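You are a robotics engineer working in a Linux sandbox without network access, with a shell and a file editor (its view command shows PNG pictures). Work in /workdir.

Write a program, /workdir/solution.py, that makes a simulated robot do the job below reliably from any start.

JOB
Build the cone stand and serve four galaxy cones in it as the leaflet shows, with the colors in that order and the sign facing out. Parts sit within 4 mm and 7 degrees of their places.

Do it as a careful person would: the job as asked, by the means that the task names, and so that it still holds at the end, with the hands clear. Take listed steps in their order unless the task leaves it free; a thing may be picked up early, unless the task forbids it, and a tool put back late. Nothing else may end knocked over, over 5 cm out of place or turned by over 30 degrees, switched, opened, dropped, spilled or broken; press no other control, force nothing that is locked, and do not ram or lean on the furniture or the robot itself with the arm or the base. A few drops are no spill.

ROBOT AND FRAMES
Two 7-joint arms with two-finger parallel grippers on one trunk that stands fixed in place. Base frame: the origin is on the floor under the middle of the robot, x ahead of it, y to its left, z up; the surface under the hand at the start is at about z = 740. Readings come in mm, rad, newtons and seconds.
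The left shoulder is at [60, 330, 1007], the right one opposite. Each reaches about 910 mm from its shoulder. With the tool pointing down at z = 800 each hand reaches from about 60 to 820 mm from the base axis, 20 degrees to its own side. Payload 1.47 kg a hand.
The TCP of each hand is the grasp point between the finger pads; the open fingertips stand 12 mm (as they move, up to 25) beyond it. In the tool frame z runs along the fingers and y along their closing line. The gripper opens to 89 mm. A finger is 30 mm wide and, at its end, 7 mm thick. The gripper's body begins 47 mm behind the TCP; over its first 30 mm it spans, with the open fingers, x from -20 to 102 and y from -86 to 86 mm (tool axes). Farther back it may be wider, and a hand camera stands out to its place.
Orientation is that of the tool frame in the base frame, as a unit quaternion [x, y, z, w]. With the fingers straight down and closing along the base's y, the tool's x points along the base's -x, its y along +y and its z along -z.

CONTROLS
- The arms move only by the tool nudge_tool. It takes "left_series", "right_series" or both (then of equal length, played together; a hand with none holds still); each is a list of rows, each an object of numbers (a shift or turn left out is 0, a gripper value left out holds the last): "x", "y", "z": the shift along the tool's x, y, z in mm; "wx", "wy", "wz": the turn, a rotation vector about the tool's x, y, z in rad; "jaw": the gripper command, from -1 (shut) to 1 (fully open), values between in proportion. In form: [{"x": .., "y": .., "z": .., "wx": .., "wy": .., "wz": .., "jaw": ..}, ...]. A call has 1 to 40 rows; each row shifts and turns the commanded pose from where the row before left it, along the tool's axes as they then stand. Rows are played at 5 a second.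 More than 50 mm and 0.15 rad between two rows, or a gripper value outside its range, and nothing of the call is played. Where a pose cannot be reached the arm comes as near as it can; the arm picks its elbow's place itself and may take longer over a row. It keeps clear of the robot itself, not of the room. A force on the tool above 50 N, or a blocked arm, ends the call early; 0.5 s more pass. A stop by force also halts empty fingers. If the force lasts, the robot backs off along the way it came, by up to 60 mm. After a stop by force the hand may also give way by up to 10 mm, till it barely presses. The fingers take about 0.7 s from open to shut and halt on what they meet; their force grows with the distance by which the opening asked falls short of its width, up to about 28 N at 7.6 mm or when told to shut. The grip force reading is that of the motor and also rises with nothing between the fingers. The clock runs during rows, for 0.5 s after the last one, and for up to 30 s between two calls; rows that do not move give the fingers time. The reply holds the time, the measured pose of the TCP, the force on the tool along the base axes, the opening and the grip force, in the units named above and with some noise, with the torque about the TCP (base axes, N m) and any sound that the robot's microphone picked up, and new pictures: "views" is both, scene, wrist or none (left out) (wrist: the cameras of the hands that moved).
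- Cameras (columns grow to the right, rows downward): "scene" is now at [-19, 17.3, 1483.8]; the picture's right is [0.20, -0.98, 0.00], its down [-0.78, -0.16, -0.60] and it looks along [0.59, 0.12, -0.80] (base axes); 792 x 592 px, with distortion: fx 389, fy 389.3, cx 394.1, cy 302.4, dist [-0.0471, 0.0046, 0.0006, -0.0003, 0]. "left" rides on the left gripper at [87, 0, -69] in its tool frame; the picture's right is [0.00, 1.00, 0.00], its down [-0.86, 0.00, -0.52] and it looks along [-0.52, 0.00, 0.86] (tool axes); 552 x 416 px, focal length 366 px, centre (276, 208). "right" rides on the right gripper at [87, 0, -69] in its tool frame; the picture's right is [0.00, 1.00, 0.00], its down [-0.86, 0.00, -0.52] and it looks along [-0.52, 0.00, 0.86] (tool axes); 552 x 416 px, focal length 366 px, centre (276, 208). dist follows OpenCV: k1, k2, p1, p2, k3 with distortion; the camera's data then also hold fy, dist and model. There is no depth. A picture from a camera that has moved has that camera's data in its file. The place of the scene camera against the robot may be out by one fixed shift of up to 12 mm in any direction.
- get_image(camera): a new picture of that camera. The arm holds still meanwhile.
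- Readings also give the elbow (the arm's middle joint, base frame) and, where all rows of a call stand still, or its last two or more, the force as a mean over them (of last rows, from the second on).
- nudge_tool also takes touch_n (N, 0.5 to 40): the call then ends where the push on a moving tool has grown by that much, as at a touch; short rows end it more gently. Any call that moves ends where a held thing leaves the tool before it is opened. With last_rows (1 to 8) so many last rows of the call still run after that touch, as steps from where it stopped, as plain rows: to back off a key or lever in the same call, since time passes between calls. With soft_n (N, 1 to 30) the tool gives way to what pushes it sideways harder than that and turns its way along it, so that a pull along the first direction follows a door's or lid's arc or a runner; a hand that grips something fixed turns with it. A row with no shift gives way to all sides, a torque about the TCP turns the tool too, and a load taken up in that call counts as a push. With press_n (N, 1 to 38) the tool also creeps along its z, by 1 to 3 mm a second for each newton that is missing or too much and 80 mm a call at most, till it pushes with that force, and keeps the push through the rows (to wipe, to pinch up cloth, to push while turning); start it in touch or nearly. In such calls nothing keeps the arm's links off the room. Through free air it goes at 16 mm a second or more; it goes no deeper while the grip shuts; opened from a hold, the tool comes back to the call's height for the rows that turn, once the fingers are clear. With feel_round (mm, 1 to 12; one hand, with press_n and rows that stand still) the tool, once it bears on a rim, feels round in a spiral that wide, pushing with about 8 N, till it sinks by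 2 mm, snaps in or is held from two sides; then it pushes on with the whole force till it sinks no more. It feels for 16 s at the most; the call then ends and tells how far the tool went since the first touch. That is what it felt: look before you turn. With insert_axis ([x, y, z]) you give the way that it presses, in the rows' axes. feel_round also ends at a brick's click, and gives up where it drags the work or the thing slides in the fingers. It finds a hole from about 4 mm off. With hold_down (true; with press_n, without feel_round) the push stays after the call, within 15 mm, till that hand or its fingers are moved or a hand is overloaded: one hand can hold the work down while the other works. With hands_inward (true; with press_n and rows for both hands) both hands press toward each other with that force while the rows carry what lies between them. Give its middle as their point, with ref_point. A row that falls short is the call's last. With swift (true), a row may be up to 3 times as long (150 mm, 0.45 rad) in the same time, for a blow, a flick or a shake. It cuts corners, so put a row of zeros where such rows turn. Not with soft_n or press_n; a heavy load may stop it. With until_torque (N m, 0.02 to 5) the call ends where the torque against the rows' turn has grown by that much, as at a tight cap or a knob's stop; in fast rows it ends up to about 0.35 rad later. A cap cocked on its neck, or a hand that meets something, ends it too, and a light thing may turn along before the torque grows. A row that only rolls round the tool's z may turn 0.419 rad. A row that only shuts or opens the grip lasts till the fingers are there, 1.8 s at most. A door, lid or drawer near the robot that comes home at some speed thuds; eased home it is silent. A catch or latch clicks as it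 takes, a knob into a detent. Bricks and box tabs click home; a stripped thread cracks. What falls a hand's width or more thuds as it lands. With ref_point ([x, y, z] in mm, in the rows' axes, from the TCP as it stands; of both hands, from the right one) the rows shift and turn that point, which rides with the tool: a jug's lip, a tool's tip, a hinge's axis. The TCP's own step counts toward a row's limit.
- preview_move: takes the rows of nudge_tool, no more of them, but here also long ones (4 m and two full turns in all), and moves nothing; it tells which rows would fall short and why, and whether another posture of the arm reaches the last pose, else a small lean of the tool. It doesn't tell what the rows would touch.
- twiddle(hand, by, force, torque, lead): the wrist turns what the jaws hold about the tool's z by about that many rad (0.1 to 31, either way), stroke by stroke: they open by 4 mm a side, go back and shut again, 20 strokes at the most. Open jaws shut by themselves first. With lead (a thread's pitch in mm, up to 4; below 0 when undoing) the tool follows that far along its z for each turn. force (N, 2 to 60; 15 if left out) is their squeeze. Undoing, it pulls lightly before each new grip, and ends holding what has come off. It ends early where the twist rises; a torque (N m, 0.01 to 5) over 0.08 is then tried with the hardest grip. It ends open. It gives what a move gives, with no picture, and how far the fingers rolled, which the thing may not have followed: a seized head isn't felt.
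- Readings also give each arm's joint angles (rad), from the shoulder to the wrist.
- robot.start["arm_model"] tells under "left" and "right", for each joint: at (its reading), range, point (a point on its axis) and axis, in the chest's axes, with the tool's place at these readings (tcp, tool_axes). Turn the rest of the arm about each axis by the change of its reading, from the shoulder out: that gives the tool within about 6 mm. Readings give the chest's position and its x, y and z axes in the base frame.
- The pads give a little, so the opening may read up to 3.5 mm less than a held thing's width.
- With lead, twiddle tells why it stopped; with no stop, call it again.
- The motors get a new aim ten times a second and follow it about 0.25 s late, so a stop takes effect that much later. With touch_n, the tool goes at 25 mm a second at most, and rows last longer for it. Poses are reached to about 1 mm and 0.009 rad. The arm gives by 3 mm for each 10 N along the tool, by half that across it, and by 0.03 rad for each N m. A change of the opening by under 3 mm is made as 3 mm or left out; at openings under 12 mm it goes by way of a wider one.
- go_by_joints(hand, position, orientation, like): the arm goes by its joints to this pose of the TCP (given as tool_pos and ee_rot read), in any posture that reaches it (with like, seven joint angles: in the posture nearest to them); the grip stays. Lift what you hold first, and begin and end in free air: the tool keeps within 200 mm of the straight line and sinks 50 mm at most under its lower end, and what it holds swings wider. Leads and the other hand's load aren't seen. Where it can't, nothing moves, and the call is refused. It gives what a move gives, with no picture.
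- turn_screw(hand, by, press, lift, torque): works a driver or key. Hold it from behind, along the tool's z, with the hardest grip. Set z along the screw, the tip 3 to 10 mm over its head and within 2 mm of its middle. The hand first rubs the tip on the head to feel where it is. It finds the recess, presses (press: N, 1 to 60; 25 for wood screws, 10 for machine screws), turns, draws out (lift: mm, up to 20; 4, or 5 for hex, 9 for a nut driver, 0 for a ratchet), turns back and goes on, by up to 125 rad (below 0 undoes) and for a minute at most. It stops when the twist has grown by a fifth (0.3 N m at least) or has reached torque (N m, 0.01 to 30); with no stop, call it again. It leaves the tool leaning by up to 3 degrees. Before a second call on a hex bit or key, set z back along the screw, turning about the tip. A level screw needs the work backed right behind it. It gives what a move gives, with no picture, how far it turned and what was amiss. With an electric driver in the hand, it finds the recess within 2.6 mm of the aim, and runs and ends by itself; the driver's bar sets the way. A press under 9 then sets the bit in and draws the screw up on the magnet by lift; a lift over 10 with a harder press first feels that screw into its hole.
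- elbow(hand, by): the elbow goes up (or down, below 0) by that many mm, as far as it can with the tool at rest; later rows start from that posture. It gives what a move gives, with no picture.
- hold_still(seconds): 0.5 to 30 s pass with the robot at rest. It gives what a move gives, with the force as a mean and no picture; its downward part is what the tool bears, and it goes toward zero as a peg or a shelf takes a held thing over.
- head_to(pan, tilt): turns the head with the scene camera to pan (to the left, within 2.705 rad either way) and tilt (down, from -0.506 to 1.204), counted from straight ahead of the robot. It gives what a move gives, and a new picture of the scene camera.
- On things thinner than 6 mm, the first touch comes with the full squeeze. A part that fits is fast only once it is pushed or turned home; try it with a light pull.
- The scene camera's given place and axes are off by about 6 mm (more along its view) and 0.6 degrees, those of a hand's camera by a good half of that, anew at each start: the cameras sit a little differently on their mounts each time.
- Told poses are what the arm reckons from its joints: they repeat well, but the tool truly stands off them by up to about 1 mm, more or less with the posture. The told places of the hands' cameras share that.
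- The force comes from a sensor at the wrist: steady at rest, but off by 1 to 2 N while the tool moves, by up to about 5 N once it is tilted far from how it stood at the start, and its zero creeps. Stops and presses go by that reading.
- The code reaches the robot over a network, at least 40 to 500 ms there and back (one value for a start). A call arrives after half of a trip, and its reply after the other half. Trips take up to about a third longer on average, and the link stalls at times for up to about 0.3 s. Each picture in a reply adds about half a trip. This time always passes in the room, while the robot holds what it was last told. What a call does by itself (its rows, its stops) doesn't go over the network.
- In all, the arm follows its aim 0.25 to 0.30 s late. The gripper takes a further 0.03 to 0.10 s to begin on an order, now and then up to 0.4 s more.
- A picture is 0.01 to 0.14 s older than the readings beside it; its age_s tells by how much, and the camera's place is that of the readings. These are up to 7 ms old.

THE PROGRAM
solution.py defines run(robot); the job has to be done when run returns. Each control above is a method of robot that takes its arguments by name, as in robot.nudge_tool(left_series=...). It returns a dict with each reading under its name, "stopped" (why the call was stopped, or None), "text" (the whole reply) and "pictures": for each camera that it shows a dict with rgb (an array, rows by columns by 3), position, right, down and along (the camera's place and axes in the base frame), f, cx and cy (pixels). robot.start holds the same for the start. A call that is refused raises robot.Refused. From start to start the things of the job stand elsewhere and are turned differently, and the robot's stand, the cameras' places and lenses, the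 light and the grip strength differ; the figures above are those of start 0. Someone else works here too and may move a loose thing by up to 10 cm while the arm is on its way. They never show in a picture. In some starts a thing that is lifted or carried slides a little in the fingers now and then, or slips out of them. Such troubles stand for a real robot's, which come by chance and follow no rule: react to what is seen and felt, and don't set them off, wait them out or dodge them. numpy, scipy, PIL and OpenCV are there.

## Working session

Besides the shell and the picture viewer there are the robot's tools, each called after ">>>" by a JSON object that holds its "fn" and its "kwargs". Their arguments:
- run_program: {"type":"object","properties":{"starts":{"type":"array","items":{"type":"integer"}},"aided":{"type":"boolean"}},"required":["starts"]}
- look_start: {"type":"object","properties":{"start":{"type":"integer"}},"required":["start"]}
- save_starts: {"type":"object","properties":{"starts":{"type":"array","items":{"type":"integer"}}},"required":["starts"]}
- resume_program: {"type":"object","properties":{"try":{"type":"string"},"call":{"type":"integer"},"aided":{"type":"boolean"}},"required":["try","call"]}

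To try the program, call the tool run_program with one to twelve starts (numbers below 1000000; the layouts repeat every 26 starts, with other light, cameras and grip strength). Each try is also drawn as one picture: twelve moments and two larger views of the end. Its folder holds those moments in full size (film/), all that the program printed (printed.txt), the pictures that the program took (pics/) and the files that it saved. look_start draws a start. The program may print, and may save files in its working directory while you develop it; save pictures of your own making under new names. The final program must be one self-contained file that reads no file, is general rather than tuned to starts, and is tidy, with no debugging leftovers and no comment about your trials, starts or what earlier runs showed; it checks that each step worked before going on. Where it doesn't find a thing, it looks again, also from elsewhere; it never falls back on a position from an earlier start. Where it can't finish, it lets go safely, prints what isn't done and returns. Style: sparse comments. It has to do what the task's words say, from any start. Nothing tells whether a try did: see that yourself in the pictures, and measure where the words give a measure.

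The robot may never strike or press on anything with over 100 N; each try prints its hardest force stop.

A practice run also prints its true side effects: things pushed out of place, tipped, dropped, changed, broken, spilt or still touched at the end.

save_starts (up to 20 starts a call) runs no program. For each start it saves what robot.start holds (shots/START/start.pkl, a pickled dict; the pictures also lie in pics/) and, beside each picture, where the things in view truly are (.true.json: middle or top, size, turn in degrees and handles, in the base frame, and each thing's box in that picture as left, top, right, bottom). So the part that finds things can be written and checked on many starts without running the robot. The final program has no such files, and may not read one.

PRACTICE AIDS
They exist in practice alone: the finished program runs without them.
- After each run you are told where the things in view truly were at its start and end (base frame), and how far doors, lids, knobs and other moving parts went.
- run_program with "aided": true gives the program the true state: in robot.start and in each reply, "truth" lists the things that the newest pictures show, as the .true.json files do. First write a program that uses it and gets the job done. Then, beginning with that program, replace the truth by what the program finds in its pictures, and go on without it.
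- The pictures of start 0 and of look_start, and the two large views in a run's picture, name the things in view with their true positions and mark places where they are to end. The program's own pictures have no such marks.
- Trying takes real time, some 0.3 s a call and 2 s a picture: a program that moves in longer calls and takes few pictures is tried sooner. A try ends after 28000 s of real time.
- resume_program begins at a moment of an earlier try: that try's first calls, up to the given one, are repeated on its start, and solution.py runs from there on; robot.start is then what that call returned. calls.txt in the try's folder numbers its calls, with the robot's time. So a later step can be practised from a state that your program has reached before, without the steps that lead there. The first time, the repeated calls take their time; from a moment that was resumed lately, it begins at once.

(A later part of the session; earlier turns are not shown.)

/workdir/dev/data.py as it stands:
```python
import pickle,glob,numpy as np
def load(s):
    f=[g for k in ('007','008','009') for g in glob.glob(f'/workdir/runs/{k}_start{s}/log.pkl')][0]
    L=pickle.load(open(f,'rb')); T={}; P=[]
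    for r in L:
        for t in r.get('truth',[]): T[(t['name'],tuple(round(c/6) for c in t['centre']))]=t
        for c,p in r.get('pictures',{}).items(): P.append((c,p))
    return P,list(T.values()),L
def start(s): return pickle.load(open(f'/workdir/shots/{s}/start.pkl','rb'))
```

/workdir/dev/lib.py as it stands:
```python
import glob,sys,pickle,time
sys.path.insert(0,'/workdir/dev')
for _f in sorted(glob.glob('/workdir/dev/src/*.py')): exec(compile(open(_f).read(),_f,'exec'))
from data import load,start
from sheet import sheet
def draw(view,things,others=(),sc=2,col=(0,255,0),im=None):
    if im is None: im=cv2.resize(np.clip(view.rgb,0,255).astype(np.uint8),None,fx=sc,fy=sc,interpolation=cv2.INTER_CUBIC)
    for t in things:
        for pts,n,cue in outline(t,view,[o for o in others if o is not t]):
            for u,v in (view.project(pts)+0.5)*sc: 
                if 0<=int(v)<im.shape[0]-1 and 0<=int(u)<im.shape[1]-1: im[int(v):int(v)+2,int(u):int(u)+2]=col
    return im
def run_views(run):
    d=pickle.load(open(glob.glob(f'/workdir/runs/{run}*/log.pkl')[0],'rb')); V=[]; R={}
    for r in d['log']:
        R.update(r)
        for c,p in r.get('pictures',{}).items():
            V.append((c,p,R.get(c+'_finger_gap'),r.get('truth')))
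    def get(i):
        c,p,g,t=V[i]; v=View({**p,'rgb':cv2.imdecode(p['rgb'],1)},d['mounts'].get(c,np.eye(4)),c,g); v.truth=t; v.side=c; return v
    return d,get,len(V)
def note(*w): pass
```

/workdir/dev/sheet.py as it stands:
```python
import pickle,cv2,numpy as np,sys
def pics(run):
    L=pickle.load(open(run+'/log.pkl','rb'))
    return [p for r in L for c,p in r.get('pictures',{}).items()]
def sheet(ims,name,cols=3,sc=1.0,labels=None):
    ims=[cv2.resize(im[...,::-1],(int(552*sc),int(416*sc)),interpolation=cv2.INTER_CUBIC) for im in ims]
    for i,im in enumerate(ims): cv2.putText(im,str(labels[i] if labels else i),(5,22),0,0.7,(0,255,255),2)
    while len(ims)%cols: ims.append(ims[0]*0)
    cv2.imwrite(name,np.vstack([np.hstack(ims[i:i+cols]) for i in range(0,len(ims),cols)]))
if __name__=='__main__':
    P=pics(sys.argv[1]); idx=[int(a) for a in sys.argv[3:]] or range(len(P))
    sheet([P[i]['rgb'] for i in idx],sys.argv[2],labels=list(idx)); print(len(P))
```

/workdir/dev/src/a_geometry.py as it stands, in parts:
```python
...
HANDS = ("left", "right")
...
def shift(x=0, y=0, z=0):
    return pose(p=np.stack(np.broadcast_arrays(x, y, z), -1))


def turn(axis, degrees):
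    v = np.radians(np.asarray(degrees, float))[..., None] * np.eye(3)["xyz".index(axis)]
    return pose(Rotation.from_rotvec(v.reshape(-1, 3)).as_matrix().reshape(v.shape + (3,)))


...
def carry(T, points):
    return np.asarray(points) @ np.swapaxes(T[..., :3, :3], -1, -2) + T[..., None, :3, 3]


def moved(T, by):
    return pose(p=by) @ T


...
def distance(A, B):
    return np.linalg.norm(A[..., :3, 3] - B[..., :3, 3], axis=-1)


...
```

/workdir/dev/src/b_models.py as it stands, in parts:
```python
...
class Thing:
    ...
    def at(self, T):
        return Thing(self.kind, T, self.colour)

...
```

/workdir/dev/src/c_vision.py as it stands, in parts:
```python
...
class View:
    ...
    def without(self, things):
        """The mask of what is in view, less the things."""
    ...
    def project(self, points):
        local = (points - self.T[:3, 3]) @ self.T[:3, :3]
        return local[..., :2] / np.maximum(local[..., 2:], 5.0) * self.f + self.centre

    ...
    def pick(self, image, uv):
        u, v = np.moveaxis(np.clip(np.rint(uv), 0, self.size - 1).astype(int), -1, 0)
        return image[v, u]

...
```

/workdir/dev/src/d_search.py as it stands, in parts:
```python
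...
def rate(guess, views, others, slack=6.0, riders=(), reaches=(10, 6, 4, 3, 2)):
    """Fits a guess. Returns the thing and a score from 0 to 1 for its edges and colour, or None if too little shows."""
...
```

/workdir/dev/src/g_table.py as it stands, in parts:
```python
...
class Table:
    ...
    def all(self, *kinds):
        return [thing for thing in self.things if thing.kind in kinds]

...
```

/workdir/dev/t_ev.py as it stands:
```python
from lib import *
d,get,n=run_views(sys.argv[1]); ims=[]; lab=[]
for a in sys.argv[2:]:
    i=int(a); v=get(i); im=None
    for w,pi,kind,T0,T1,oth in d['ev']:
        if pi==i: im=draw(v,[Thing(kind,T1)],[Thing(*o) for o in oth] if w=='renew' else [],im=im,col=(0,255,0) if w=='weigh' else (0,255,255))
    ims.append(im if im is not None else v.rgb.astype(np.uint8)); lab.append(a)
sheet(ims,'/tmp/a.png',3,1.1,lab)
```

```bash
cd /workdir/dev; python3 t_sum.py 023
```

```text
== 023_start1
 [p21 check leaflet d6.2/0.0° s0.72] blpiblpu
76: sign(800,-116)>0 R6 g-0.1 [p24 trouble the sign is no longer in the right hand]
101: [p26 seek sign@[544, 30, 780] 1.0]
109: sign(544,30)>0 L0 g-0.1 i7.3 i7.3 i-1.5
150: pillar(351,-129)>0 R0 g0.1 i-0.3
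184: pillar(616,190)>1 L1 g0.1 [p41 weigh pillar d1.1/2.7° s0.67 e2.9/2°] [p42 weigh pillar d5.8/3.8° s0.61 e5.4/1°] i3.8 i3.7 i1.9
228: rail(622,481)>0 L2 g-0.1 [p48 stand base d0.9/0.0° s0.39 e1.9/0°] i0.1
265: cone(580,336)>0 L3 g-3.1 [p53 weigh cone d2.2/3.9° s0.98 e4.8/3°] [p54 weigh cone d0.1/0.2° s0.99 e5.1/3°] i12.1 i2.4 [p56 renew cone d3.4/2.4° s0.99 e2.5/1°]
303: cone(683,232)>1 L4 g-2.2 [p60 weigh cone d0.2/0.4° s0.99 e2.7/1°] i0.1
338: cone(717,343)>2 L4 g-2.5 [p65 weigh cone d3.2/0.9° s0.98 e3.4/1°] [p66 weigh cone d21.7/14.1° s0.10] i-1.6 [p68 renew cone d2.6/3.4° s0.03] [p68 trouble the cone didn't stay where it was put]
374: [p70 check sign d1.8/0.9° s0.01 e3.9/6°] [p70 check rail d3.0/0.4° s0.32 e21.2/18°] [p70 check cone d0.6/3.2° s0.21 e18.0/16°] [p70 check cone d1.7/1.6° s0.21 e14.7/15°] [p70 check cone d2.4/2.8° s0.02] [p70 seek rail@[546, 83, 831] 0.39 ] [p70 seek rail@[651, 42, 766] 0.33 ] [p70 seek rail@[721, 39, 764] 0.27 ] [p70 seek sign@[747, -64, 744] 0.32] [p70 seek cone@[418, -29, 748] 0.73] [p70 seek cone@[431, 38, 755] 0.34] [p70 seek cone@[511, 79, 803] 0.26] [p76 check pillar d2.9/0.9° s0.37 e9.8/19°] [p76 check pillar d4.1/1.3° s0.24 e7.7/12°] [p76 check cone d1.2/0.6° s0.10] [p76 seek rail@[545, 83, 830] 0.28 ] [p76 seek cone@[637, -12, 758] 0.74] [p76 seek pillar@[198, -119, 753] 0.73] [p89 check leaflet d3.2/0.0° s0.66] [p89 check pillar d3.7/0.9° s0.36 e9.5/19°] [p89 check pillar d4.8/0.8° s0.47] [p89 seek rail@[441, 705, 752] 0.31 ] [p89 seek rail@[545, 83, 829] 0.27 ] [p89 seek rail@[509, 704, 755] 0.26 ] [p95 check pillar d4.1/0.9° s0.37 e9.7/19°] [p95 check pillar d5.2/0.3° s0.54] [p95 seek rail@[545, 83, 829] 0.27 ] [p108 check pillar d3.6/0.4° s0.35 e9.2/20°] [p108 check pillar d2.3/1.6° s0.47] [p108 seek rail@[545, 83, 829]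 0.26 ] [p108 seek sign@[745, -69, 747] 0.46] [p108 seek pillar@[398, 77, 794] 0.35 ] [p108 seek pillar@[387, 51, 795] 0.29 ] [p108 seek pillar@[196, -410, 791] 0.29 ] [p108 seek pillar@[197, -363, 792] 0.28 ] [p114 check pillar d2.3/1.2° s0.50] [p114 seek sign@[745, -71, 747] 0.44] [p114 seek pillar@[191, -177, 749] 0.6]
cpu 248 1009s
== 023_start7
 [p21 check leaflet d8.5/0.0° s0.74] blpiblpu
74: sign(798,-214)>0 R4 g-0.1 i-0.7
108: pillar(628,-178)>0 R0 g-0.3 i0.4
143: pillar(741,-154)>1 R1 g0.1 [p36 weigh pillar d0.9/0.5° s0.62 e2.7/0°] i-2.0 [p39 renew pillar d0.5/0.5° s0.52 e1.2/0°]
178: rail(651,372)>0 L3 g0.0 [p43 stand base d0.5/0.0° s0.29 e0.7/0°] i4.5 i0.1
219: cone(453,464)>0 L3 [p46 renew cone d3.7/3.7° s0.97 e0.6/3°] g-2.1 i-0.1
254: cone(488,271)>1 L3 g-2.1 i-0.2
289: cone(528,525)>2 L4 g-3.0 [p60 weigh cone d1.0/1.2° s0.53 e1.2/1°] i-0.4 [p63 renew cone d2.6/3.2° s0.98 e3.3/3°]
324: cone(615,268)>3 L3 g-2.1 [p67 weigh cone d1.2/0.1° s0.98 e4.0/1°] i-1.7
357: purple ball(541,-187)>3 R8 [p71 renew purple ball d0.1/0.0° s0.25] [p71 trouble the purple ball is no longer where it was]
370: [p73 check purple ball d0.2/1.9° s0.00] [p73 check cone d3.1/2.5° s0.80 e1.8/2°] [p73 seek ball@[605, -185, 771] 0.97 ]
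377: purple ball(605,-185)>3 R8 g-0.6 [p77 weigh purple ball d0.5/0.3° s0.73 e1.0/4°] [p77 renew cone d0.4/0.8° s0.45 e1.9/0°] [p77 trouble the cone is no longer on its seat]
400: [p77 rest 11.33] [p78 weigh purple ball d0.5/0.5° s0.72 e0.9/4°] [p82 check leaflet d3.2/0.0° s0.92]
421: purple ball(391,-90)>3 R9 g0.3 i0.6
457: pink ball(678,97)>1 L8 g0.3 [p91 weigh pink ball d1.4/4.3° s0.67 e1.2/5°] [p92 weigh pink ball d0.2/0.5° s0.74 e1.6/5°] i1.6
492: blue ball(725,-313)>0 R9 g0.0 [p97 weigh blue ball d0.3/4.0° s0.74 e1.0/4°] [p98 weigh blue ball d0.3/0.4° s0.74 e0.9/4°] [p98 renew cone d0.4/0.2° s0.47 e0.9/0°] [p98 trouble the cone is no longer on its seat]
519: [p98 rest 11.26] [p99 weigh blue ball d0.2/0.3° s0.74 e0.5/4°]
539: blue ball(392,-90)>0 L8 g0.0 [p107 weigh blue ball d0.5/0.2° s0.63 e0.6/4°] [p107 renew cone d0.3/0.2° s0.48 e0.9/0°] [p107 trouble the cone is no longer on its seat]
562: [p107 rest 10.96] [p108 weigh blue ball d0.6/0.2° s0.75 e0.5/4°] [p112 check leaflet d3.1/0.0° s1.00] [p112 check sign d1.8/2.1° s1.00 e3.9/2°]
582: blue ball(390,-91)>0 L8 g0.3 i1.0
615: black ball(893,-273)>2 R14 [p120 renew black ball d1.0/0.9° s0.77 e1.8/4°] [p120 trouble the black ball has to be taken another way]
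627: [p122 check leaflet d7.0/0.0° s0.69]
634: black ball(892,-273)>2 R14 g-0.6 [p125 weigh black ball d1.9/2.6° s0.53 e3.8/2°] [p126 weigh black ball d1.6/1.2° s0.46 e5.3/2°] [p126 renew cone d0.0/0.0° sNone e1.2/0°] i-3.6 [p128 renew black ball d4.4/2.2° s0.66 e2.3/0°]
669: wafer(617,-247)>0 R0 g-0.5 i3.0
704: wafer(653,-248)>1 R0 g-0.5 i2.9
739: wafer(689,-248)>2 R1 g-0.8 i1.1
772: wafer(483,69)>2 L0 [p148 renew wafer d2.3/3.2° s0.97 e2.9/1°] g-0.8 [p149 weigh wafer d8.6/2.6° s0.68 e7.1/0°] [p150 weigh wafer d0.9/0.4° s0.96 e6.9/0°] i-1.4 [p152 renew wafer d3.5/1.3° s0.92 e2.6/1°]
808: wafer(484,68)>2 L0 [p153 renew wafer d1.0/1.1° s0.89 e3.1/0°] g-1.8 [p155 weigh wafer d16.8/13.0° s0.73 e16.6/11°] [p156 weigh wafer d0.2/0.2° s0.89 e16.2/11°] i13.8 i-2.0 [p158 renew wafer d2.3/1.5° s0.48] [p158 trouble the wafer didn't stay where it was put]
846: [p160 check leaflet d4.3/0.0° s0.87] [p160 check purple ball d4.6/3.9° s0.90 e1.3/2°] [p160 check wafer d0.7/1.9° s0.36]
853: wafer(484,67)>2 L0 [p161 renew wafer d1.3/1.9° s0.51] [p162 renew wafer d0.5/0.6° s0.39] [p162 trouble the wafer is no longer where it was]
864: [p164 check wafer d2.5/6.7° s0.33] [p177 check leaflet d3.7/0.0° s0.79] [p177 check wafer d2.9/0.9° s0.91 e2.6/0°]
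cpu 167 1743s
```

```bash
cd /workdir/dev; export OMP_NUM_THREADS=1 OPENBLAS_NUM_THREADS=1; sed -n '/^\[76 /,/^\[101 /p' ../runs/023_start1/notes.txt | cut -c1-170 | tail -8; grep -E "p(4[0-4]|5[1-6]|6[3-8]) " ../runs/023_start1/notes.txt | cut -c1-170; sed -n '92,103p' ../runs/023_start1/calls.txt | cut -c1-200; python3 t_ev.py 023_start1 24 25 41 42 53 54 65 66 67
```

```text
[76 p21 135s] leaflet ['blue', 'pink', 'black', 'purple'] 0.51
[76 p21 135s] step 
[76 p21 135s] plan sign@[800, -116, 773] 0 True 6.06 right 6.00
[87 p22 187s] renew sign [797.8, -115.5, 772.3] d[-1.7, 0.7, -0.2] 2.2deg 1.00 err[0.8, -0.5, 0.3] tilt0.1/0
[92 p23 193s] renew sign [797.5, -116.4, 773.2] d[-0.4, -0.9, 0.8] 0.1deg 0.99 err[0.5, -1.4, 1.2] tilt0.2/0
[96 p23 200s] gripped sign@[797, -116, 773] 5.90 6.00
[100 p24 205s] weigh sign [779.0, -119.3, 838.5] d[-0.1, 1.3, -1.0] 0.4deg 0.90 err[1.0, -0.3, 0.5] tilt6.2/6
[101 p24 211s] trouble the sign is no longer in the right hand
[199 p40 369s] renew pillar [617.2, 190.4, 783.3] d[0.4, -0.0, 1.2] 0.1deg 0.89 err[1.2, 1.4, 1.3] tilt0.2/0
[203 p40 376s] gripped pillar@[617, 190, 783] 22.00 21.91
[207 p41 382s] weigh pillar [615.4, 191.1, 849.0] d[-0.6, 0.1, 0.9] 2.7deg 0.67 err[0.4, 2.1, 2.0] tilt3.1/1
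[210 p42 387s] weigh pillar [694.6, 92.5, 818.9] d[0.2, 0.8, -5.7] 3.8deg 0.61 err[0.6, 3.5, -4.1] tilt4.0/3
[210 p42 387s] stand base [546.8, 72.3, 749.9] d[-0.1, 0.9, 0.0] 0.0deg 1.00 294 err[1.8, 0.3, 0.9] tilt0.1/0
[215 p42 396s] insert pillar [0.0, 0.0] 3.84 True [-0.1, 0.1, 0.4]
[218 p42 401s] insert pillar [0.2, -1.0] 3.74 True [0.1, -0.2, 0.5]
[221 p42 406s] insert pillar [-0.2, 1.0] 1.94 True [-0.1, 0.1, 0.0]
[228 p44 414s] renew pillar [694.4, 92.5, 791.4] d[0.7, -0.9, -2.7] 0.3deg 0.91 err[1.4, 1.5, 0.4] tilt0.2/0
[228 p44 414s] step 
[228 p44 414s] plan rail@[622, 481, 764] 0 True 2.41 left 54.00
[272 p51 476s] renew cone [581.5, 336.4, 754.8] d[1.3, 0.0, 0.1] 1.7deg 0.97 err[1.5, 1.4, 0.8] tilt77.9/78
[277 p52 482s] renew cone [581.4, 336.5, 754.5] d[-0.0, 0.1, -0.3] 0.5deg 0.97 err[1.4, 1.5, 0.5] tilt77.4/78
[281 p52 488s] gripped cone@[581, 337, 754]^[0.01, 0.98, 0.22] 47.10 50.19
[285 p53 494s] weigh cone [581.9, 339.4, 814.4] d[0.1, 2.1, -0.8] 3.9deg 0.98 err[1.9, 4.4, -0.6] tilt81.4/78
[288 p54 500s] weigh cone [444.6, 84.9, 917.9] d[0.0, 0.1, 0.1] 0.2deg 0.99 err[1.6, 2.9, 3.9] tilt0.3/3
[288 p54 500s] stand base [546.8, 72.3, 749.9] d[0.0, 0.0, 0.0] 0.0deg 0.00 0 err[1.8, 0.3, 0.9] tilt0.1/0
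[293 p54 510s] insert cone [0.0, 0.0] 12.18 True [-0.6, -0.1, 0.5]
[296 p54 516s] insert cone [-1.2, -3.8] 2.41 True [-0.7, -0.1, 0.2]
[303 p56 525s] renew cone [444.3, 83.6, 806.5] d[0.3, 2.6, -2.1] 2.4deg 0.99 err[1.3, 1.6, 1.5] tilt1.0/0
[303 p56 525s] step 
[303 p56 525s] plan cone@[683, 232, 754]^[-0.09, -0.97, 0.22] 1 True 3.76 left 50.19
[346 p63 600s] renew cone [719.1, 343.2, 754.6] d[1.8, -0.1, 0.9] 0.5deg 0.65 err[1.1, 1.2, 0.6] tilt78.3/78
[351 p64 605s] renew cone [719.0, 343.5, 755.3] d[-0.1, 0.4, 0.7] 0.1deg 0.65 err[1.0, 1.5, 1.3] tilt78.2/78
[355 p64 612s] gripped cone@[719, 344, 755]^[-0.39, 0.9, 0.2] 47.70 50.19
[359 p65 617s] weigh cone [719.7, 342.1, 814.0] d[0.4, -1.4, -2.8] 0.9deg 0.98 err[1.7, 2.1, -2.0] tilt78.7/78
[362 p66 625s] weigh cone [581.9, 67.2, 923.1] d[0.8, -20.7, 6.4] 14.1deg 0.10 err?
[362 p66 625s] stand base [546.3, 72.1, 749.9] d[-0.5, -0.2, -0.0] 0.0deg 0.97 299 err[1.3, 0.1, 0.9] tilt0.1/0
[367 p66 638s] insert cone [0.0, 0.0] -1.68 False [0.7, -0.3, 2.1]
[374 p68 646s] renew cone [578.3, 87.0, 807.1] d[-0.9, -0.7, 2.3] 3.4deg 0.03 err?
[374 p68 646s] trouble the cone didn't stay where it was put
[374 p68 646s] step 
92 193.1 s get_image
93 195.9 s nudge_tool
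94 196.8 s nudge_tool
95 197.7 s nudge_tool
96 199.5 s nudge_tool
97 201.0 s nudge_tool
98 204.0 s nudge_tool
99 205.2 s hold_still
100 205.4 s get_image
101 210.6 s nudge_tool
102 217.5 s nudge_tool
103 218.8 s nudge_tool
```

View /tmp/a.png

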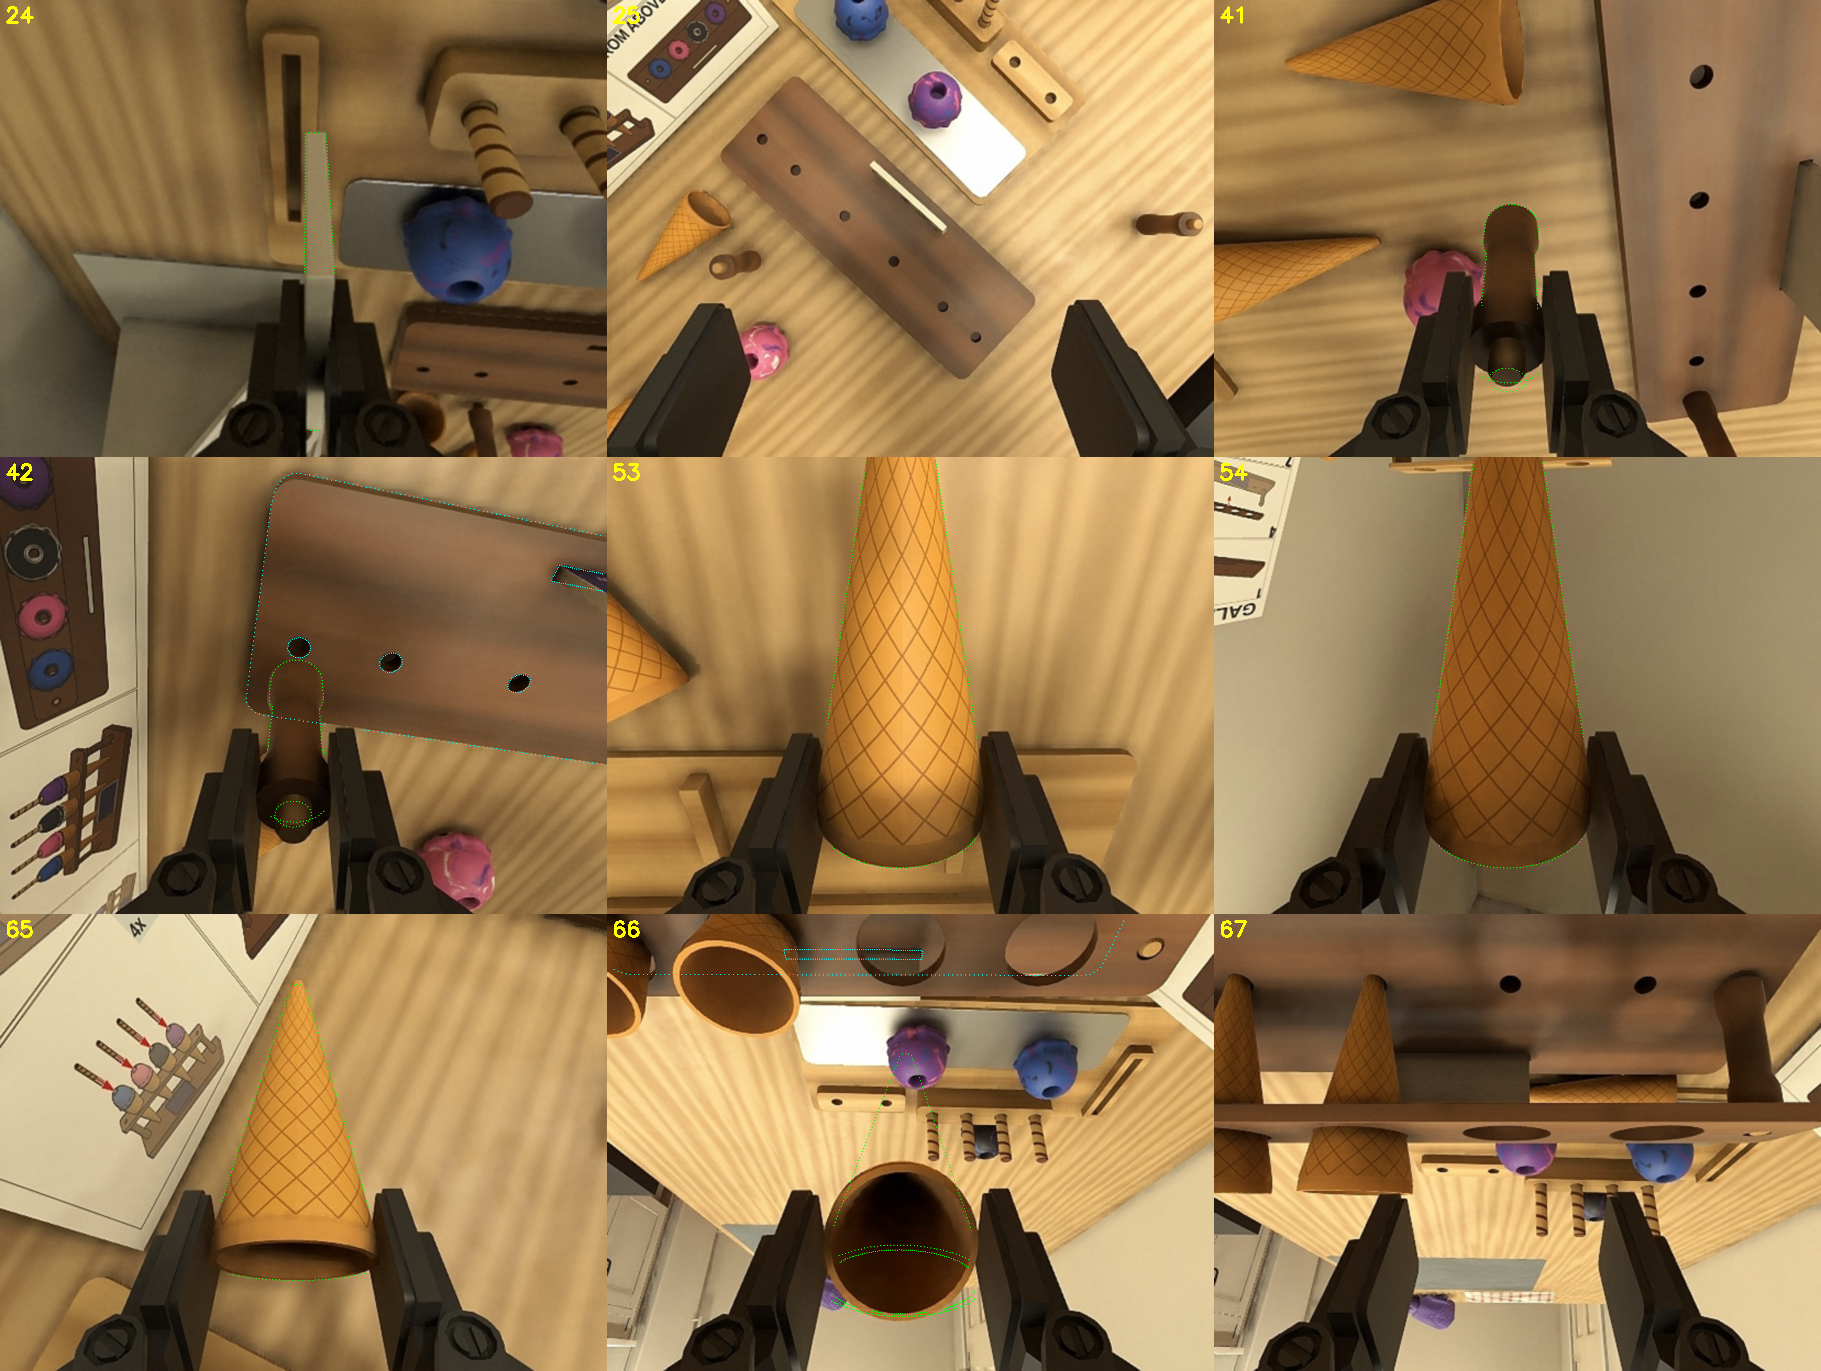

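```bash
cd /workdir/dev; export OMP_NUM_THREADS=1 OPENBLAS_NUM_THREADS=1; cat > t_log.py <<'EOF'
from lib import *
d=pickle.load(open(glob.glob(f'/workdir/runs/{sys.argv[1]}*/log.pkl')[0],'rb')); a,b=map(int,sys.argv[2:4]); R={}
for r in d['log']:
    R.update(r)
    if a<=r['n']<=b:
        n,k=r['call']; side=[s for s in HANDS if s+'_series' in k or k.get('hand')==s or k.get('camera')==s]
        if not side or n=='get_image': print(r['n'],n); continue
        s=side[0]; rows=k.get(s+'_series',[])
        print(r['n'],n[:5],s[0],len(rows),f"{R['clock']:.1f}",np.round(R[s+'_tool_pos']).astype(int),'z',Rotation.from_quat(R[s+'_ee_rot']).as_matrix()[:,2].round(2),'q',np.round(R[s+'_joint angles'],1),'F',np.round(R[s+'_force']).astype(int),'g',R[s+'_finger_gap'],(r['stopped'] or '')[:60])
EOF
python3 t_log.py 023_start1 359 382; python3 t_ev.py 023_start1 68 69 70
```

```text
359 get_image
360 nudge l 26 623.7 [581  97 982] z [ 0.01 -0.5  -0.87] q [0.1 0.2 0.2 1.8 0.5 1.  1.6] F [0 0 0] g 47.1 
361 hold_still
362 get_image
363 nudge l 3 627.5 [580  95 964] z [ 0.   -0.5  -0.86] q [0.1 0.2 0.2 1.8 0.6 1.  1.6] F [1 0 0] g 47.1 
364 nudge l 1 628.4 [581  97 964] z [ 0.01 -0.5  -0.86] q [0.1 0.2 0.2 1.8 0.6 1.  1.6] F [0 0 0] g 47.1 
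365 nudge l 1 629.4 [580  96 965] z [ 0.01 -0.5  -0.86] q [0.1 0.2 0.2 1.8 0.6 1.  1.6] F [0 0 0] g 47.1 
366 nudge l 20 634.1 [580  97 887] z [ 0.01 -0.5  -0.86] q [0.1 0.3 0.2 1.9 0.6 0.8 1.5] F [1 0 0] g 47.1 
367 nudge l 15 637.8 [580  97 870] z [ 0.   -0.51 -0.86] q [0.1 0.4 0.2 1.9 0.6 0.8 1.4] F [1 0 2] g 47.1 
368 nudge l 3 639.3 [580  97 869] z [ 0.   -0.51 -0.86] q [0.1 0.4 0.2 1.9 0.6 0.8 1.4] F [0 0 0] g 56.7 
369 nudge l 7 641.4 [580 120 909] z [ 0.   -0.51 -0.86] q [0.1 0.3 0.2 1.9 0.6 0.9 1.4] F [0 0 0] g 56.7 
370 hold_still
371 get_image
372 nudge l 8 645.3 [580 149 956] z [ 0.   -0.51 -0.86] q [0.  0.2 0.1 1.9 0.6 1.  1.5] F [1 0 0] g 56.7 
373 hold_still
374 get_image
375 nudge l 3 648.8 [580 148 956] z [ 0.   -0.51 -0.86] q [0.  0.2 0.1 1.9 0.6 1.  1.5] F [1 0 0] g 88.7 
376 nudge l 19 653.5 [ 509  148 1065] z [ 0.51  0.01 -0.86] q [ 0.2 -0.3  0.3  2.3 -0.2  0.7  0.6] F [1 0 0] g 88.7 
377 hold_still
378 get_image
379 nudge l 9 657.6 [ 531  300 1028] z [ 0.37 -0.27 -0.89] q [ 0.1 -0.3 -0.1  2.3  0.4  0.8  0.7] F [0 0 0] g 88.7 
380 hold_still
381 get_image
382 nudge l 3 664.6 [ 531  299 1028] z [ 0.37 -0.27 -0.89] q [ 0.1 -0.3 -0.1  2.3  0.4  0.8  0.7] F [1 0 0] g 88.7 
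```

View /tmp/a.png

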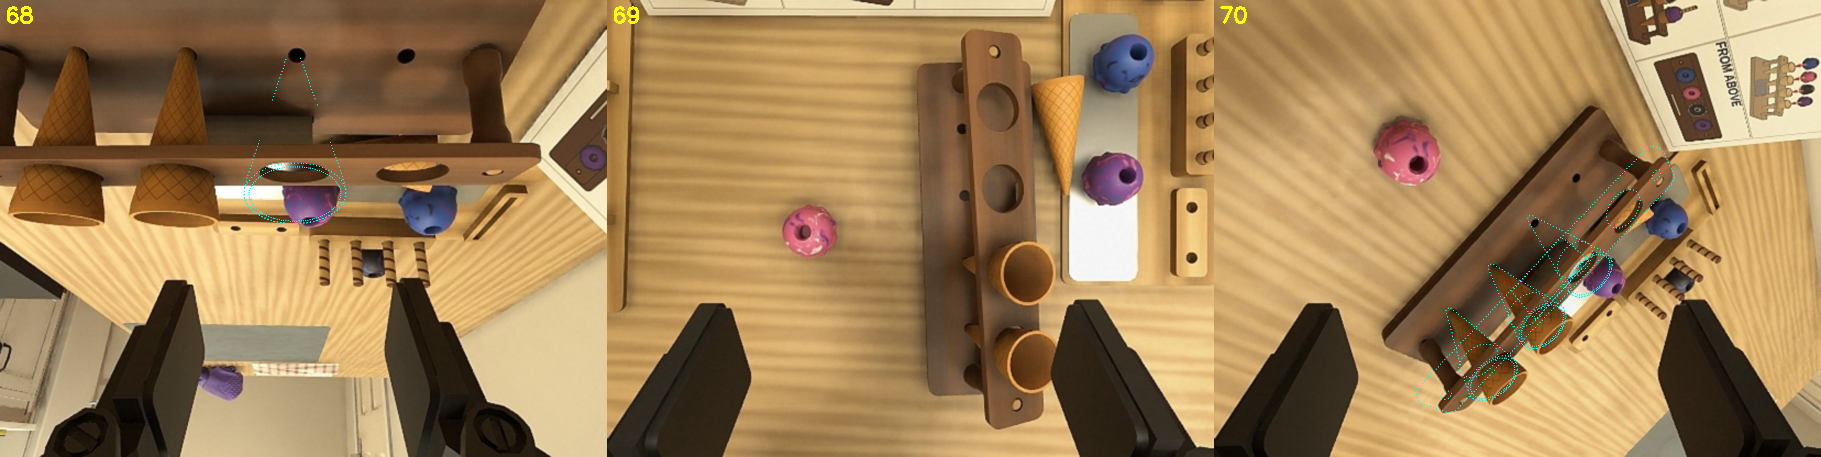

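```bash
cd /workdir/dev; export OMP_NUM_THREADS=1 OPENBLAS_NUM_THREADS=1; python3 t_ev.py 023_start7 98 124 125 126 128 132 144 149 155
```

```text
(no output)
```

View /tmp/a.png

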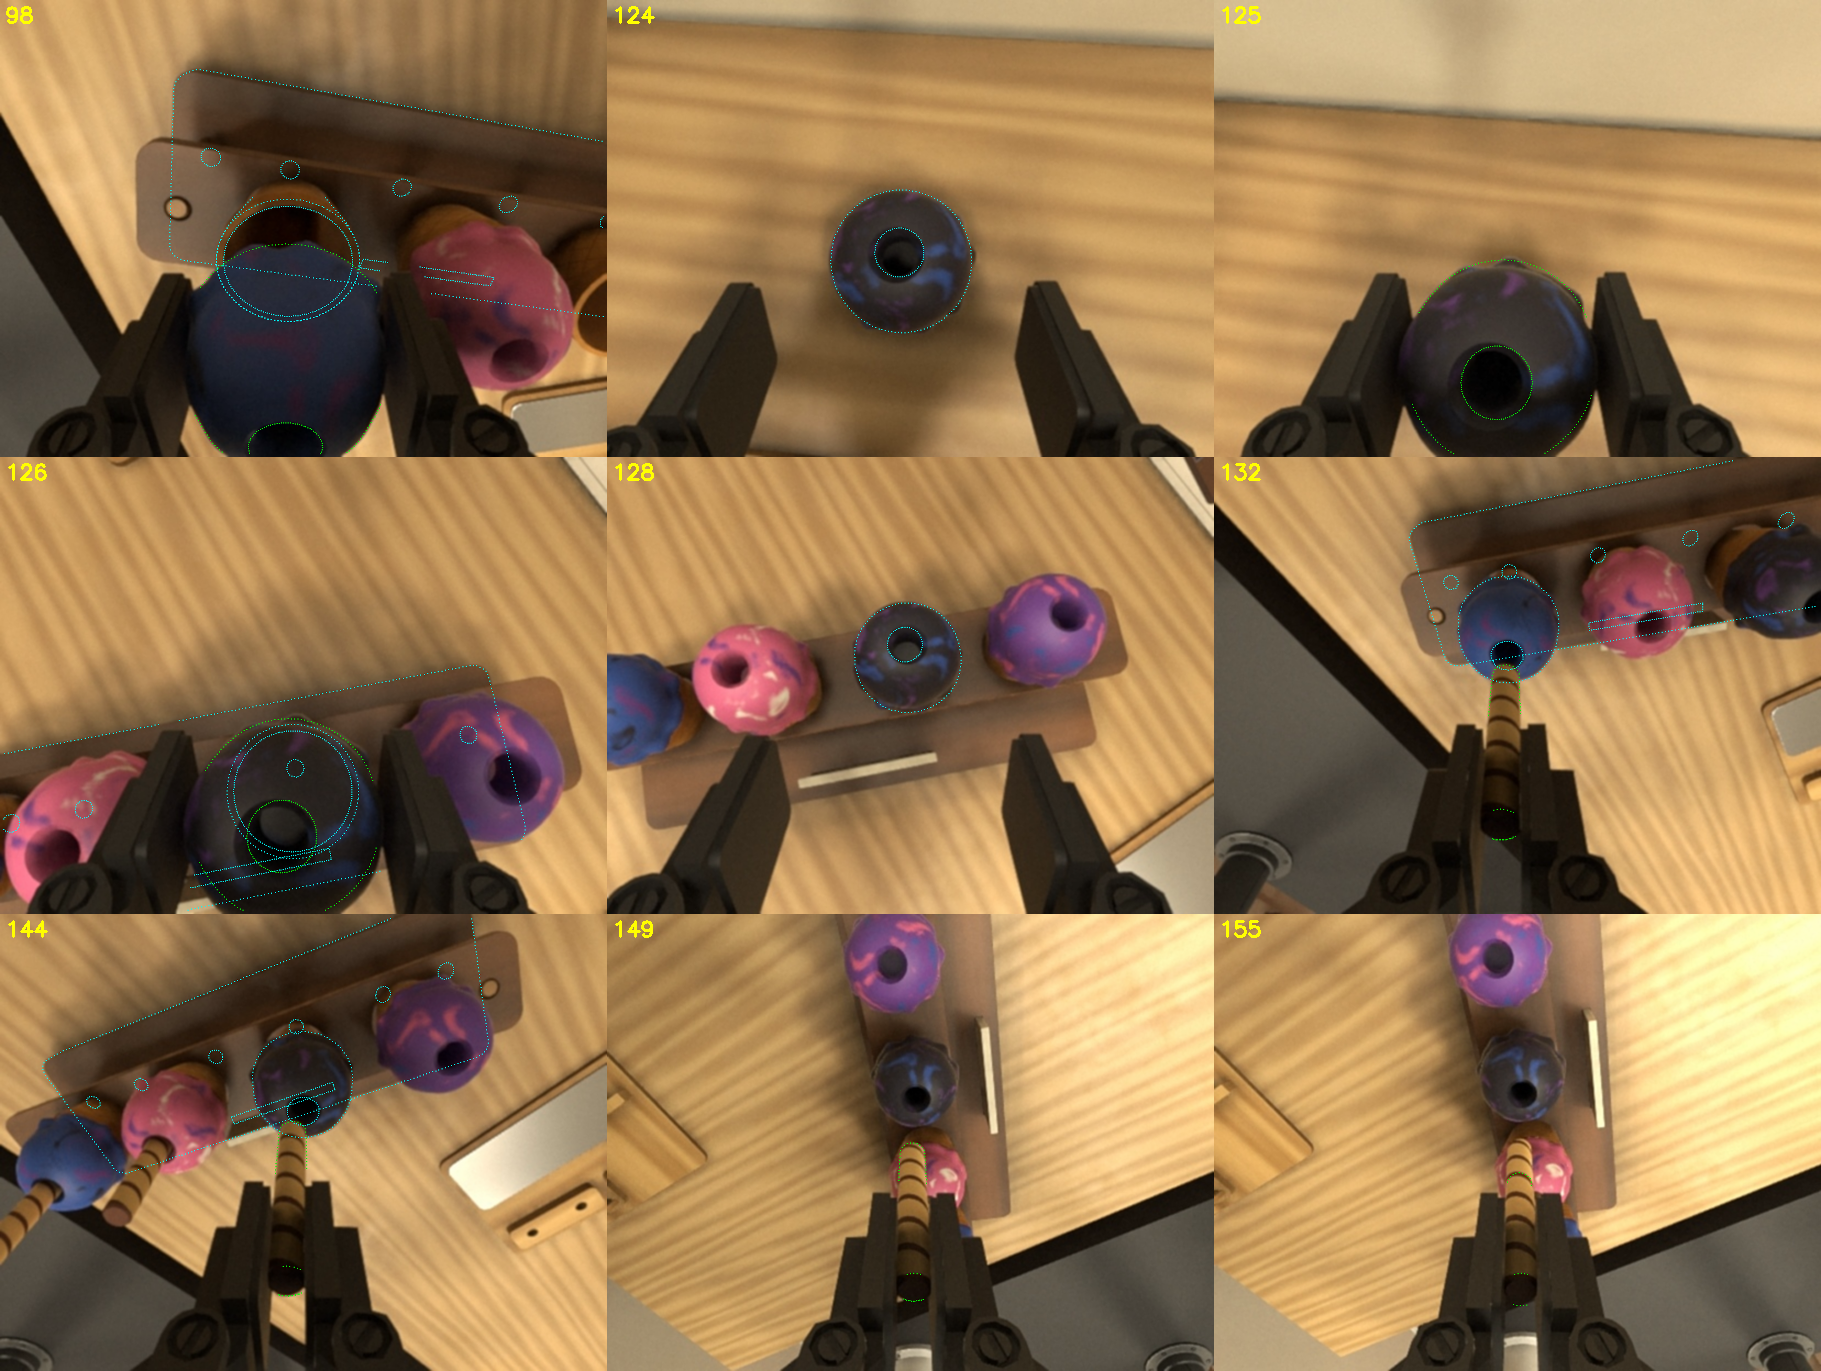

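```bash
cd /workdir/dev; export OMP_NUM_THREADS=1 OPENBLAS_NUM_THREADS=1; cat > t_ncc.py <<'EOF'
from lib import *
def sim(a,b,load,sh=0):
    mask=cv2.erode(a.free-a.without([load]),np.ones((9,9),np.uint8))>0
    def g(v):
        l=cv2.GaussianBlur(np.log(v.rgb.sum(2)+30),(0,0),1.0); l=l-cv2.GaussianBlur(l,(0,0),2.5); return l
    A,B=g(a)[mask],np.roll(g(b),sh,0)[mask]
    return A@B/np.sqrt((A@A)*(B@B)+1e-9),mask.sum()
for run in sys.argv[1:]:
    d,get,n=run_views(run); E=[e for e in d['ev'] if e[0]=='weigh']
    for e,f in zip(E,E[1:]):
        if f[1]==e[1]+1 and e[2]==f[2]:
            a,b=get(e[1]),get(f[1]); t=Thing(e[2],e[4])
            print(run,e[2],e[1],'%.2f n%d'%sim(a,b,t),' shifted 3: %.2f 8: %.2f'%(sim(a,b,t,3)[0],sim(a,b,t,8)[0]))
EOF
python3 t_ncc.py 023_start7 023_start1 | cut -c10-
```

```text
7 sign 24 0.88 n3395  shifted 3: 0.80 8: 0.66
7 pillar 30 0.79 n7437  shifted 3: 0.45 8: 0.07
7 pillar 36 0.59 n5549  shifted 3: 0.20 8: 0.04
7 rail 42 0.53 n82848  shifted 3: 0.11 8: -0.08
7 cone 48 0.91 n40392  shifted 3: 0.32 8: -0.21
7 cone 54 0.90 n40623  shifted 3: 0.34 8: -0.18
7 cone 60 0.09 n17374  shifted 3: -0.12 8: -0.02
7 cone 66 0.69 n22387  shifted 3: 0.03 8: -0.07
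7 ball 76 0.61 n25073  shifted 3: 0.02 8: 0.09
7 ball 77 0.69 n25245  shifted 3: 0.30 8: -0.12
7 ball 85 0.58 n25557  shifted 3: 0.02 8: 0.08
7 ball 91 0.63 n22896  shifted 3: 0.08 8: 0.02
7 ball 97 0.61 n25328  shifted 3: 0.08 8: 0.07
7 ball 98 0.72 n25437  shifted 3: 0.26 8: -0.07
7 ball 106 0.59 n22748  shifted 3: -0.00 8: 0.06
7 ball 107 0.65 n22864  shifted 3: 0.20 8: -0.09
7 ball 115 0.50 n22504  shifted 3: 0.08 8: -0.02
7 ball 125 0.42 n21843  shifted 3: 0.07 8: 0.11
7 wafer 131 0.89 n2345  shifted 3: -0.07 8: -0.02
7 wafer 137 0.94 n2342  shifted 3: -0.06 8: -0.04
7 wafer 143 0.89 n2222  shifted 3: -0.02 8: -0.07
7 wafer 149 0.98 n1736  shifted 3: -0.14 8: -0.05
7 wafer 155 0.92 n919  shifted 3: -0.14 8: 0.00
1 sign 29 0.61 n2258  shifted 3: 0.20 8: 0.03
1 pillar 35 0.69 n6654  shifted 3: 0.46 8: 0.29
1 pillar 41 0.58 n6656  shifted 3: 0.11 8: -0.00
1 rail 47 0.66 n80241  shifted 3: 0.06 8: -0.07
1 cone 53 0.95 n37184  shifted 3: 0.22 8: -0.25
1 cone 59 0.95 n38659  shifted 3: 0.23 8: -0.17
1 cone 65 -0.01 n21446  shifted 3: -0.00 8: 0.01
```

```bash
cd /workdir/dev; export OMP_NUM_THREADS=1 OPENBLAS_NUM_THREADS=1; cat > t_waf.py <<'EOF'
from lib import *
d,get,n=run_views('023_start7'); ims=[];lab=[]
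for i in range(159,178):
    v=get(i); uv=v.project(np.array([708,100,745.]))
    if 50<uv[0]<500 and 40<uv[1]<370 and v.pick(v.free,uv) and len(ims)<6:
        u,w=uv.astype(int); c=(slice(max(0,w-104),w+104),slice(max(0,u-138),u+138))
        a,b,l=np.moveaxis(v.tints,-1,0); red=a-.35*b
        ims+= [v.rgb.astype(np.uint8)[c],np.clip(np.dstack([red*600,b*400,-l*200]),0,255).astype(np.uint8)[c]]; lab+=[i,'%d'%distance(v.T,shift(708,100,745))]
sheet(ims,'/tmp/a.png',2,1.0,lab)
EOF
python3 t_waf.py
```

```text
(no output)
```

View /tmp/a.png

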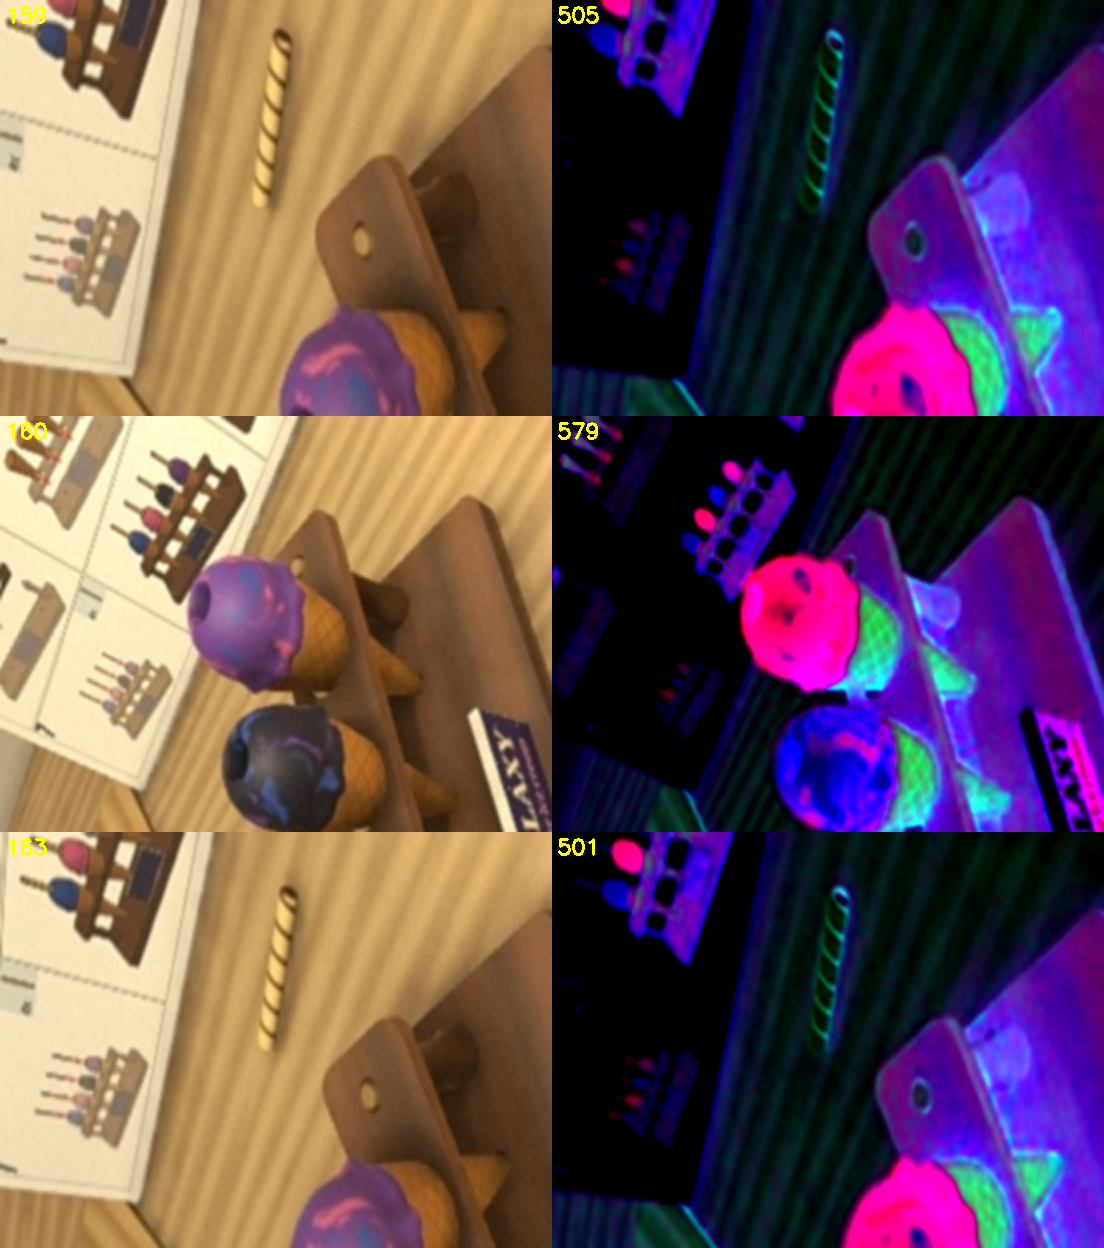

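```bash
cd /workdir/dev; export OMP_NUM_THREADS=1 OPENBLAS_NUM_THREADS=1; cat > t_waf.py <<'EOF'
from lib import *
d,get,n=run_views('023_start7')
s=np.arange(-31.25,31.3,1.25)[:-1]
def amp(v,T,P):
    uv=v.project(carry(T,np.c_[0*s,0*s,s])).astype(np.float32)
    if not v.pick(v.free,uv).all(): return None
    l=cv2.remap(v.tints[...,2].copy(),uv[None],None,cv2.INTER_LINEAR)[0]; l=l-np.polyval(np.polyfit(s,l,1),s)
    return [round(float(abs(l@np.exp(2j*np.pi*s/p))*2/len(s)),2) for p in P],round(float(l.std()),2),round(float(np.linalg.norm(uv[10]-uv[0])),1)
P=[10,11,12,12.5,13,14,15,6.25]
g=Thing('wafer',shift(708,100,745.5)@turn('z',-171+90)@turn('y',90))
V=[get(i) for i in range(159,178)]
best=max((rate(g.at(shift(708,100,745.5)@turn('z',a)@turn('y',90)),V,[]) for a in range(0,180,10)),key=score_of); print(best[0].p,best[0].axis,best[1])
for i,v in enumerate(V):
    r=amp(v,best[0].T,P)
    if r: print(159+i,r,'table',amp(v,moved(best[0].T,[-10,60,0])@turn('x',70),[12.5]))
for w,pi,kind,T0,T1,oth in d['ev']:
    if kind=='wafer' and w=='renew' and pi<146: print(pi,amp(get(pi),T1,P))
for i in range(7,14): print(i,amp(get(i),shift(652,-248,783.5),P))
EOF
python3 t_waf.py
```

```text
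[707.43289234  99.83403999 745.99849278] [-1.46793235e-01  9.89167103e-01  4.34472769e-04] 0.8197530864197531
159 ([0.03, 0.11, 0.22, 0.22, 0.19, 0.1, 0.02, 0.07], 0.16, 10.8) table ([0.01], 0.04, 8.0)
160 ([0.01, 0.01, 0.02, 0.02, 0.02, 0.03, 0.04, 0.0], 0.09, 8.9) table ([0.02], 0.28, 5.1)
163 ([0.03, 0.11, 0.21, 0.21, 0.18, 0.09, 0.02, 0.06], 0.16, 10.5) table ([0.01], 0.04, 8.0)
170 ([0.02, 0.13, 0.21, 0.21, 0.18, 0.09, 0.01, 0.08], 0.16, 10.9) table ([0.01], 0.04, 10.9)
175 ([0.01, 0.12, 0.19, 0.19, 0.16, 0.08, 0.01, 0.05], 0.15, 11.0) table None
176 ([0.02, 0.11, 0.2, 0.2, 0.17, 0.09, 0.02, 0.05], 0.15, 11.0) table ([0.01], 0.04, 11.0)
129 ([0.06, 0.03, 0.13, 0.17, 0.18, 0.12, 0.08, 0.02], 0.22, 6.3)
130 ([0.05, 0.1, 0.12, 0.23, 0.3, 0.3, 0.18, 0.05], 0.29, 9.5)
134 ([0.03, 0.07, 0.04, 0.12, 0.19, 0.24, 0.16, 0.02], 0.31, 6.4)
135 ([0.02, 0.05, 0.06, 0.12, 0.16, 0.17, 0.12, 0.01], 0.21, 6.2)
136 ([0.06, 0.09, 0.13, 0.24, 0.3, 0.3, 0.17, 0.06], 0.28, 9.9)
140 ([0.01, 0.08, 0.02, 0.07, 0.13, 0.19, 0.16, 0.02], 0.25, 5.6)
141 ([0.03, 0.06, 0.06, 0.13, 0.17, 0.18, 0.13, 0.02], 0.22, 6.3)
142 ([0.06, 0.07, 0.16, 0.26, 0.32, 0.29, 0.15, 0.07], 0.28, 9.9)
7 None
8 None
9 ([0.02, 0.03, 0.02, 0.03, 0.04, 0.05, 0.04, 0.01], 0.16, 3.1)
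10 ([0.03, 0.02, 0.07, 0.09, 0.09, 0.05, 0.05, 0.02], 0.13, 4.6)
11 ([0.05, 0.04, 0.08, 0.07, 0.05, 0.07, 0.11, 0.01], 0.17, 4.7)
12 ([0.02, 0.06, 0.05, 0.04, 0.04, 0.06, 0.08, 0.02], 0.13, 5.5)
13 None
```

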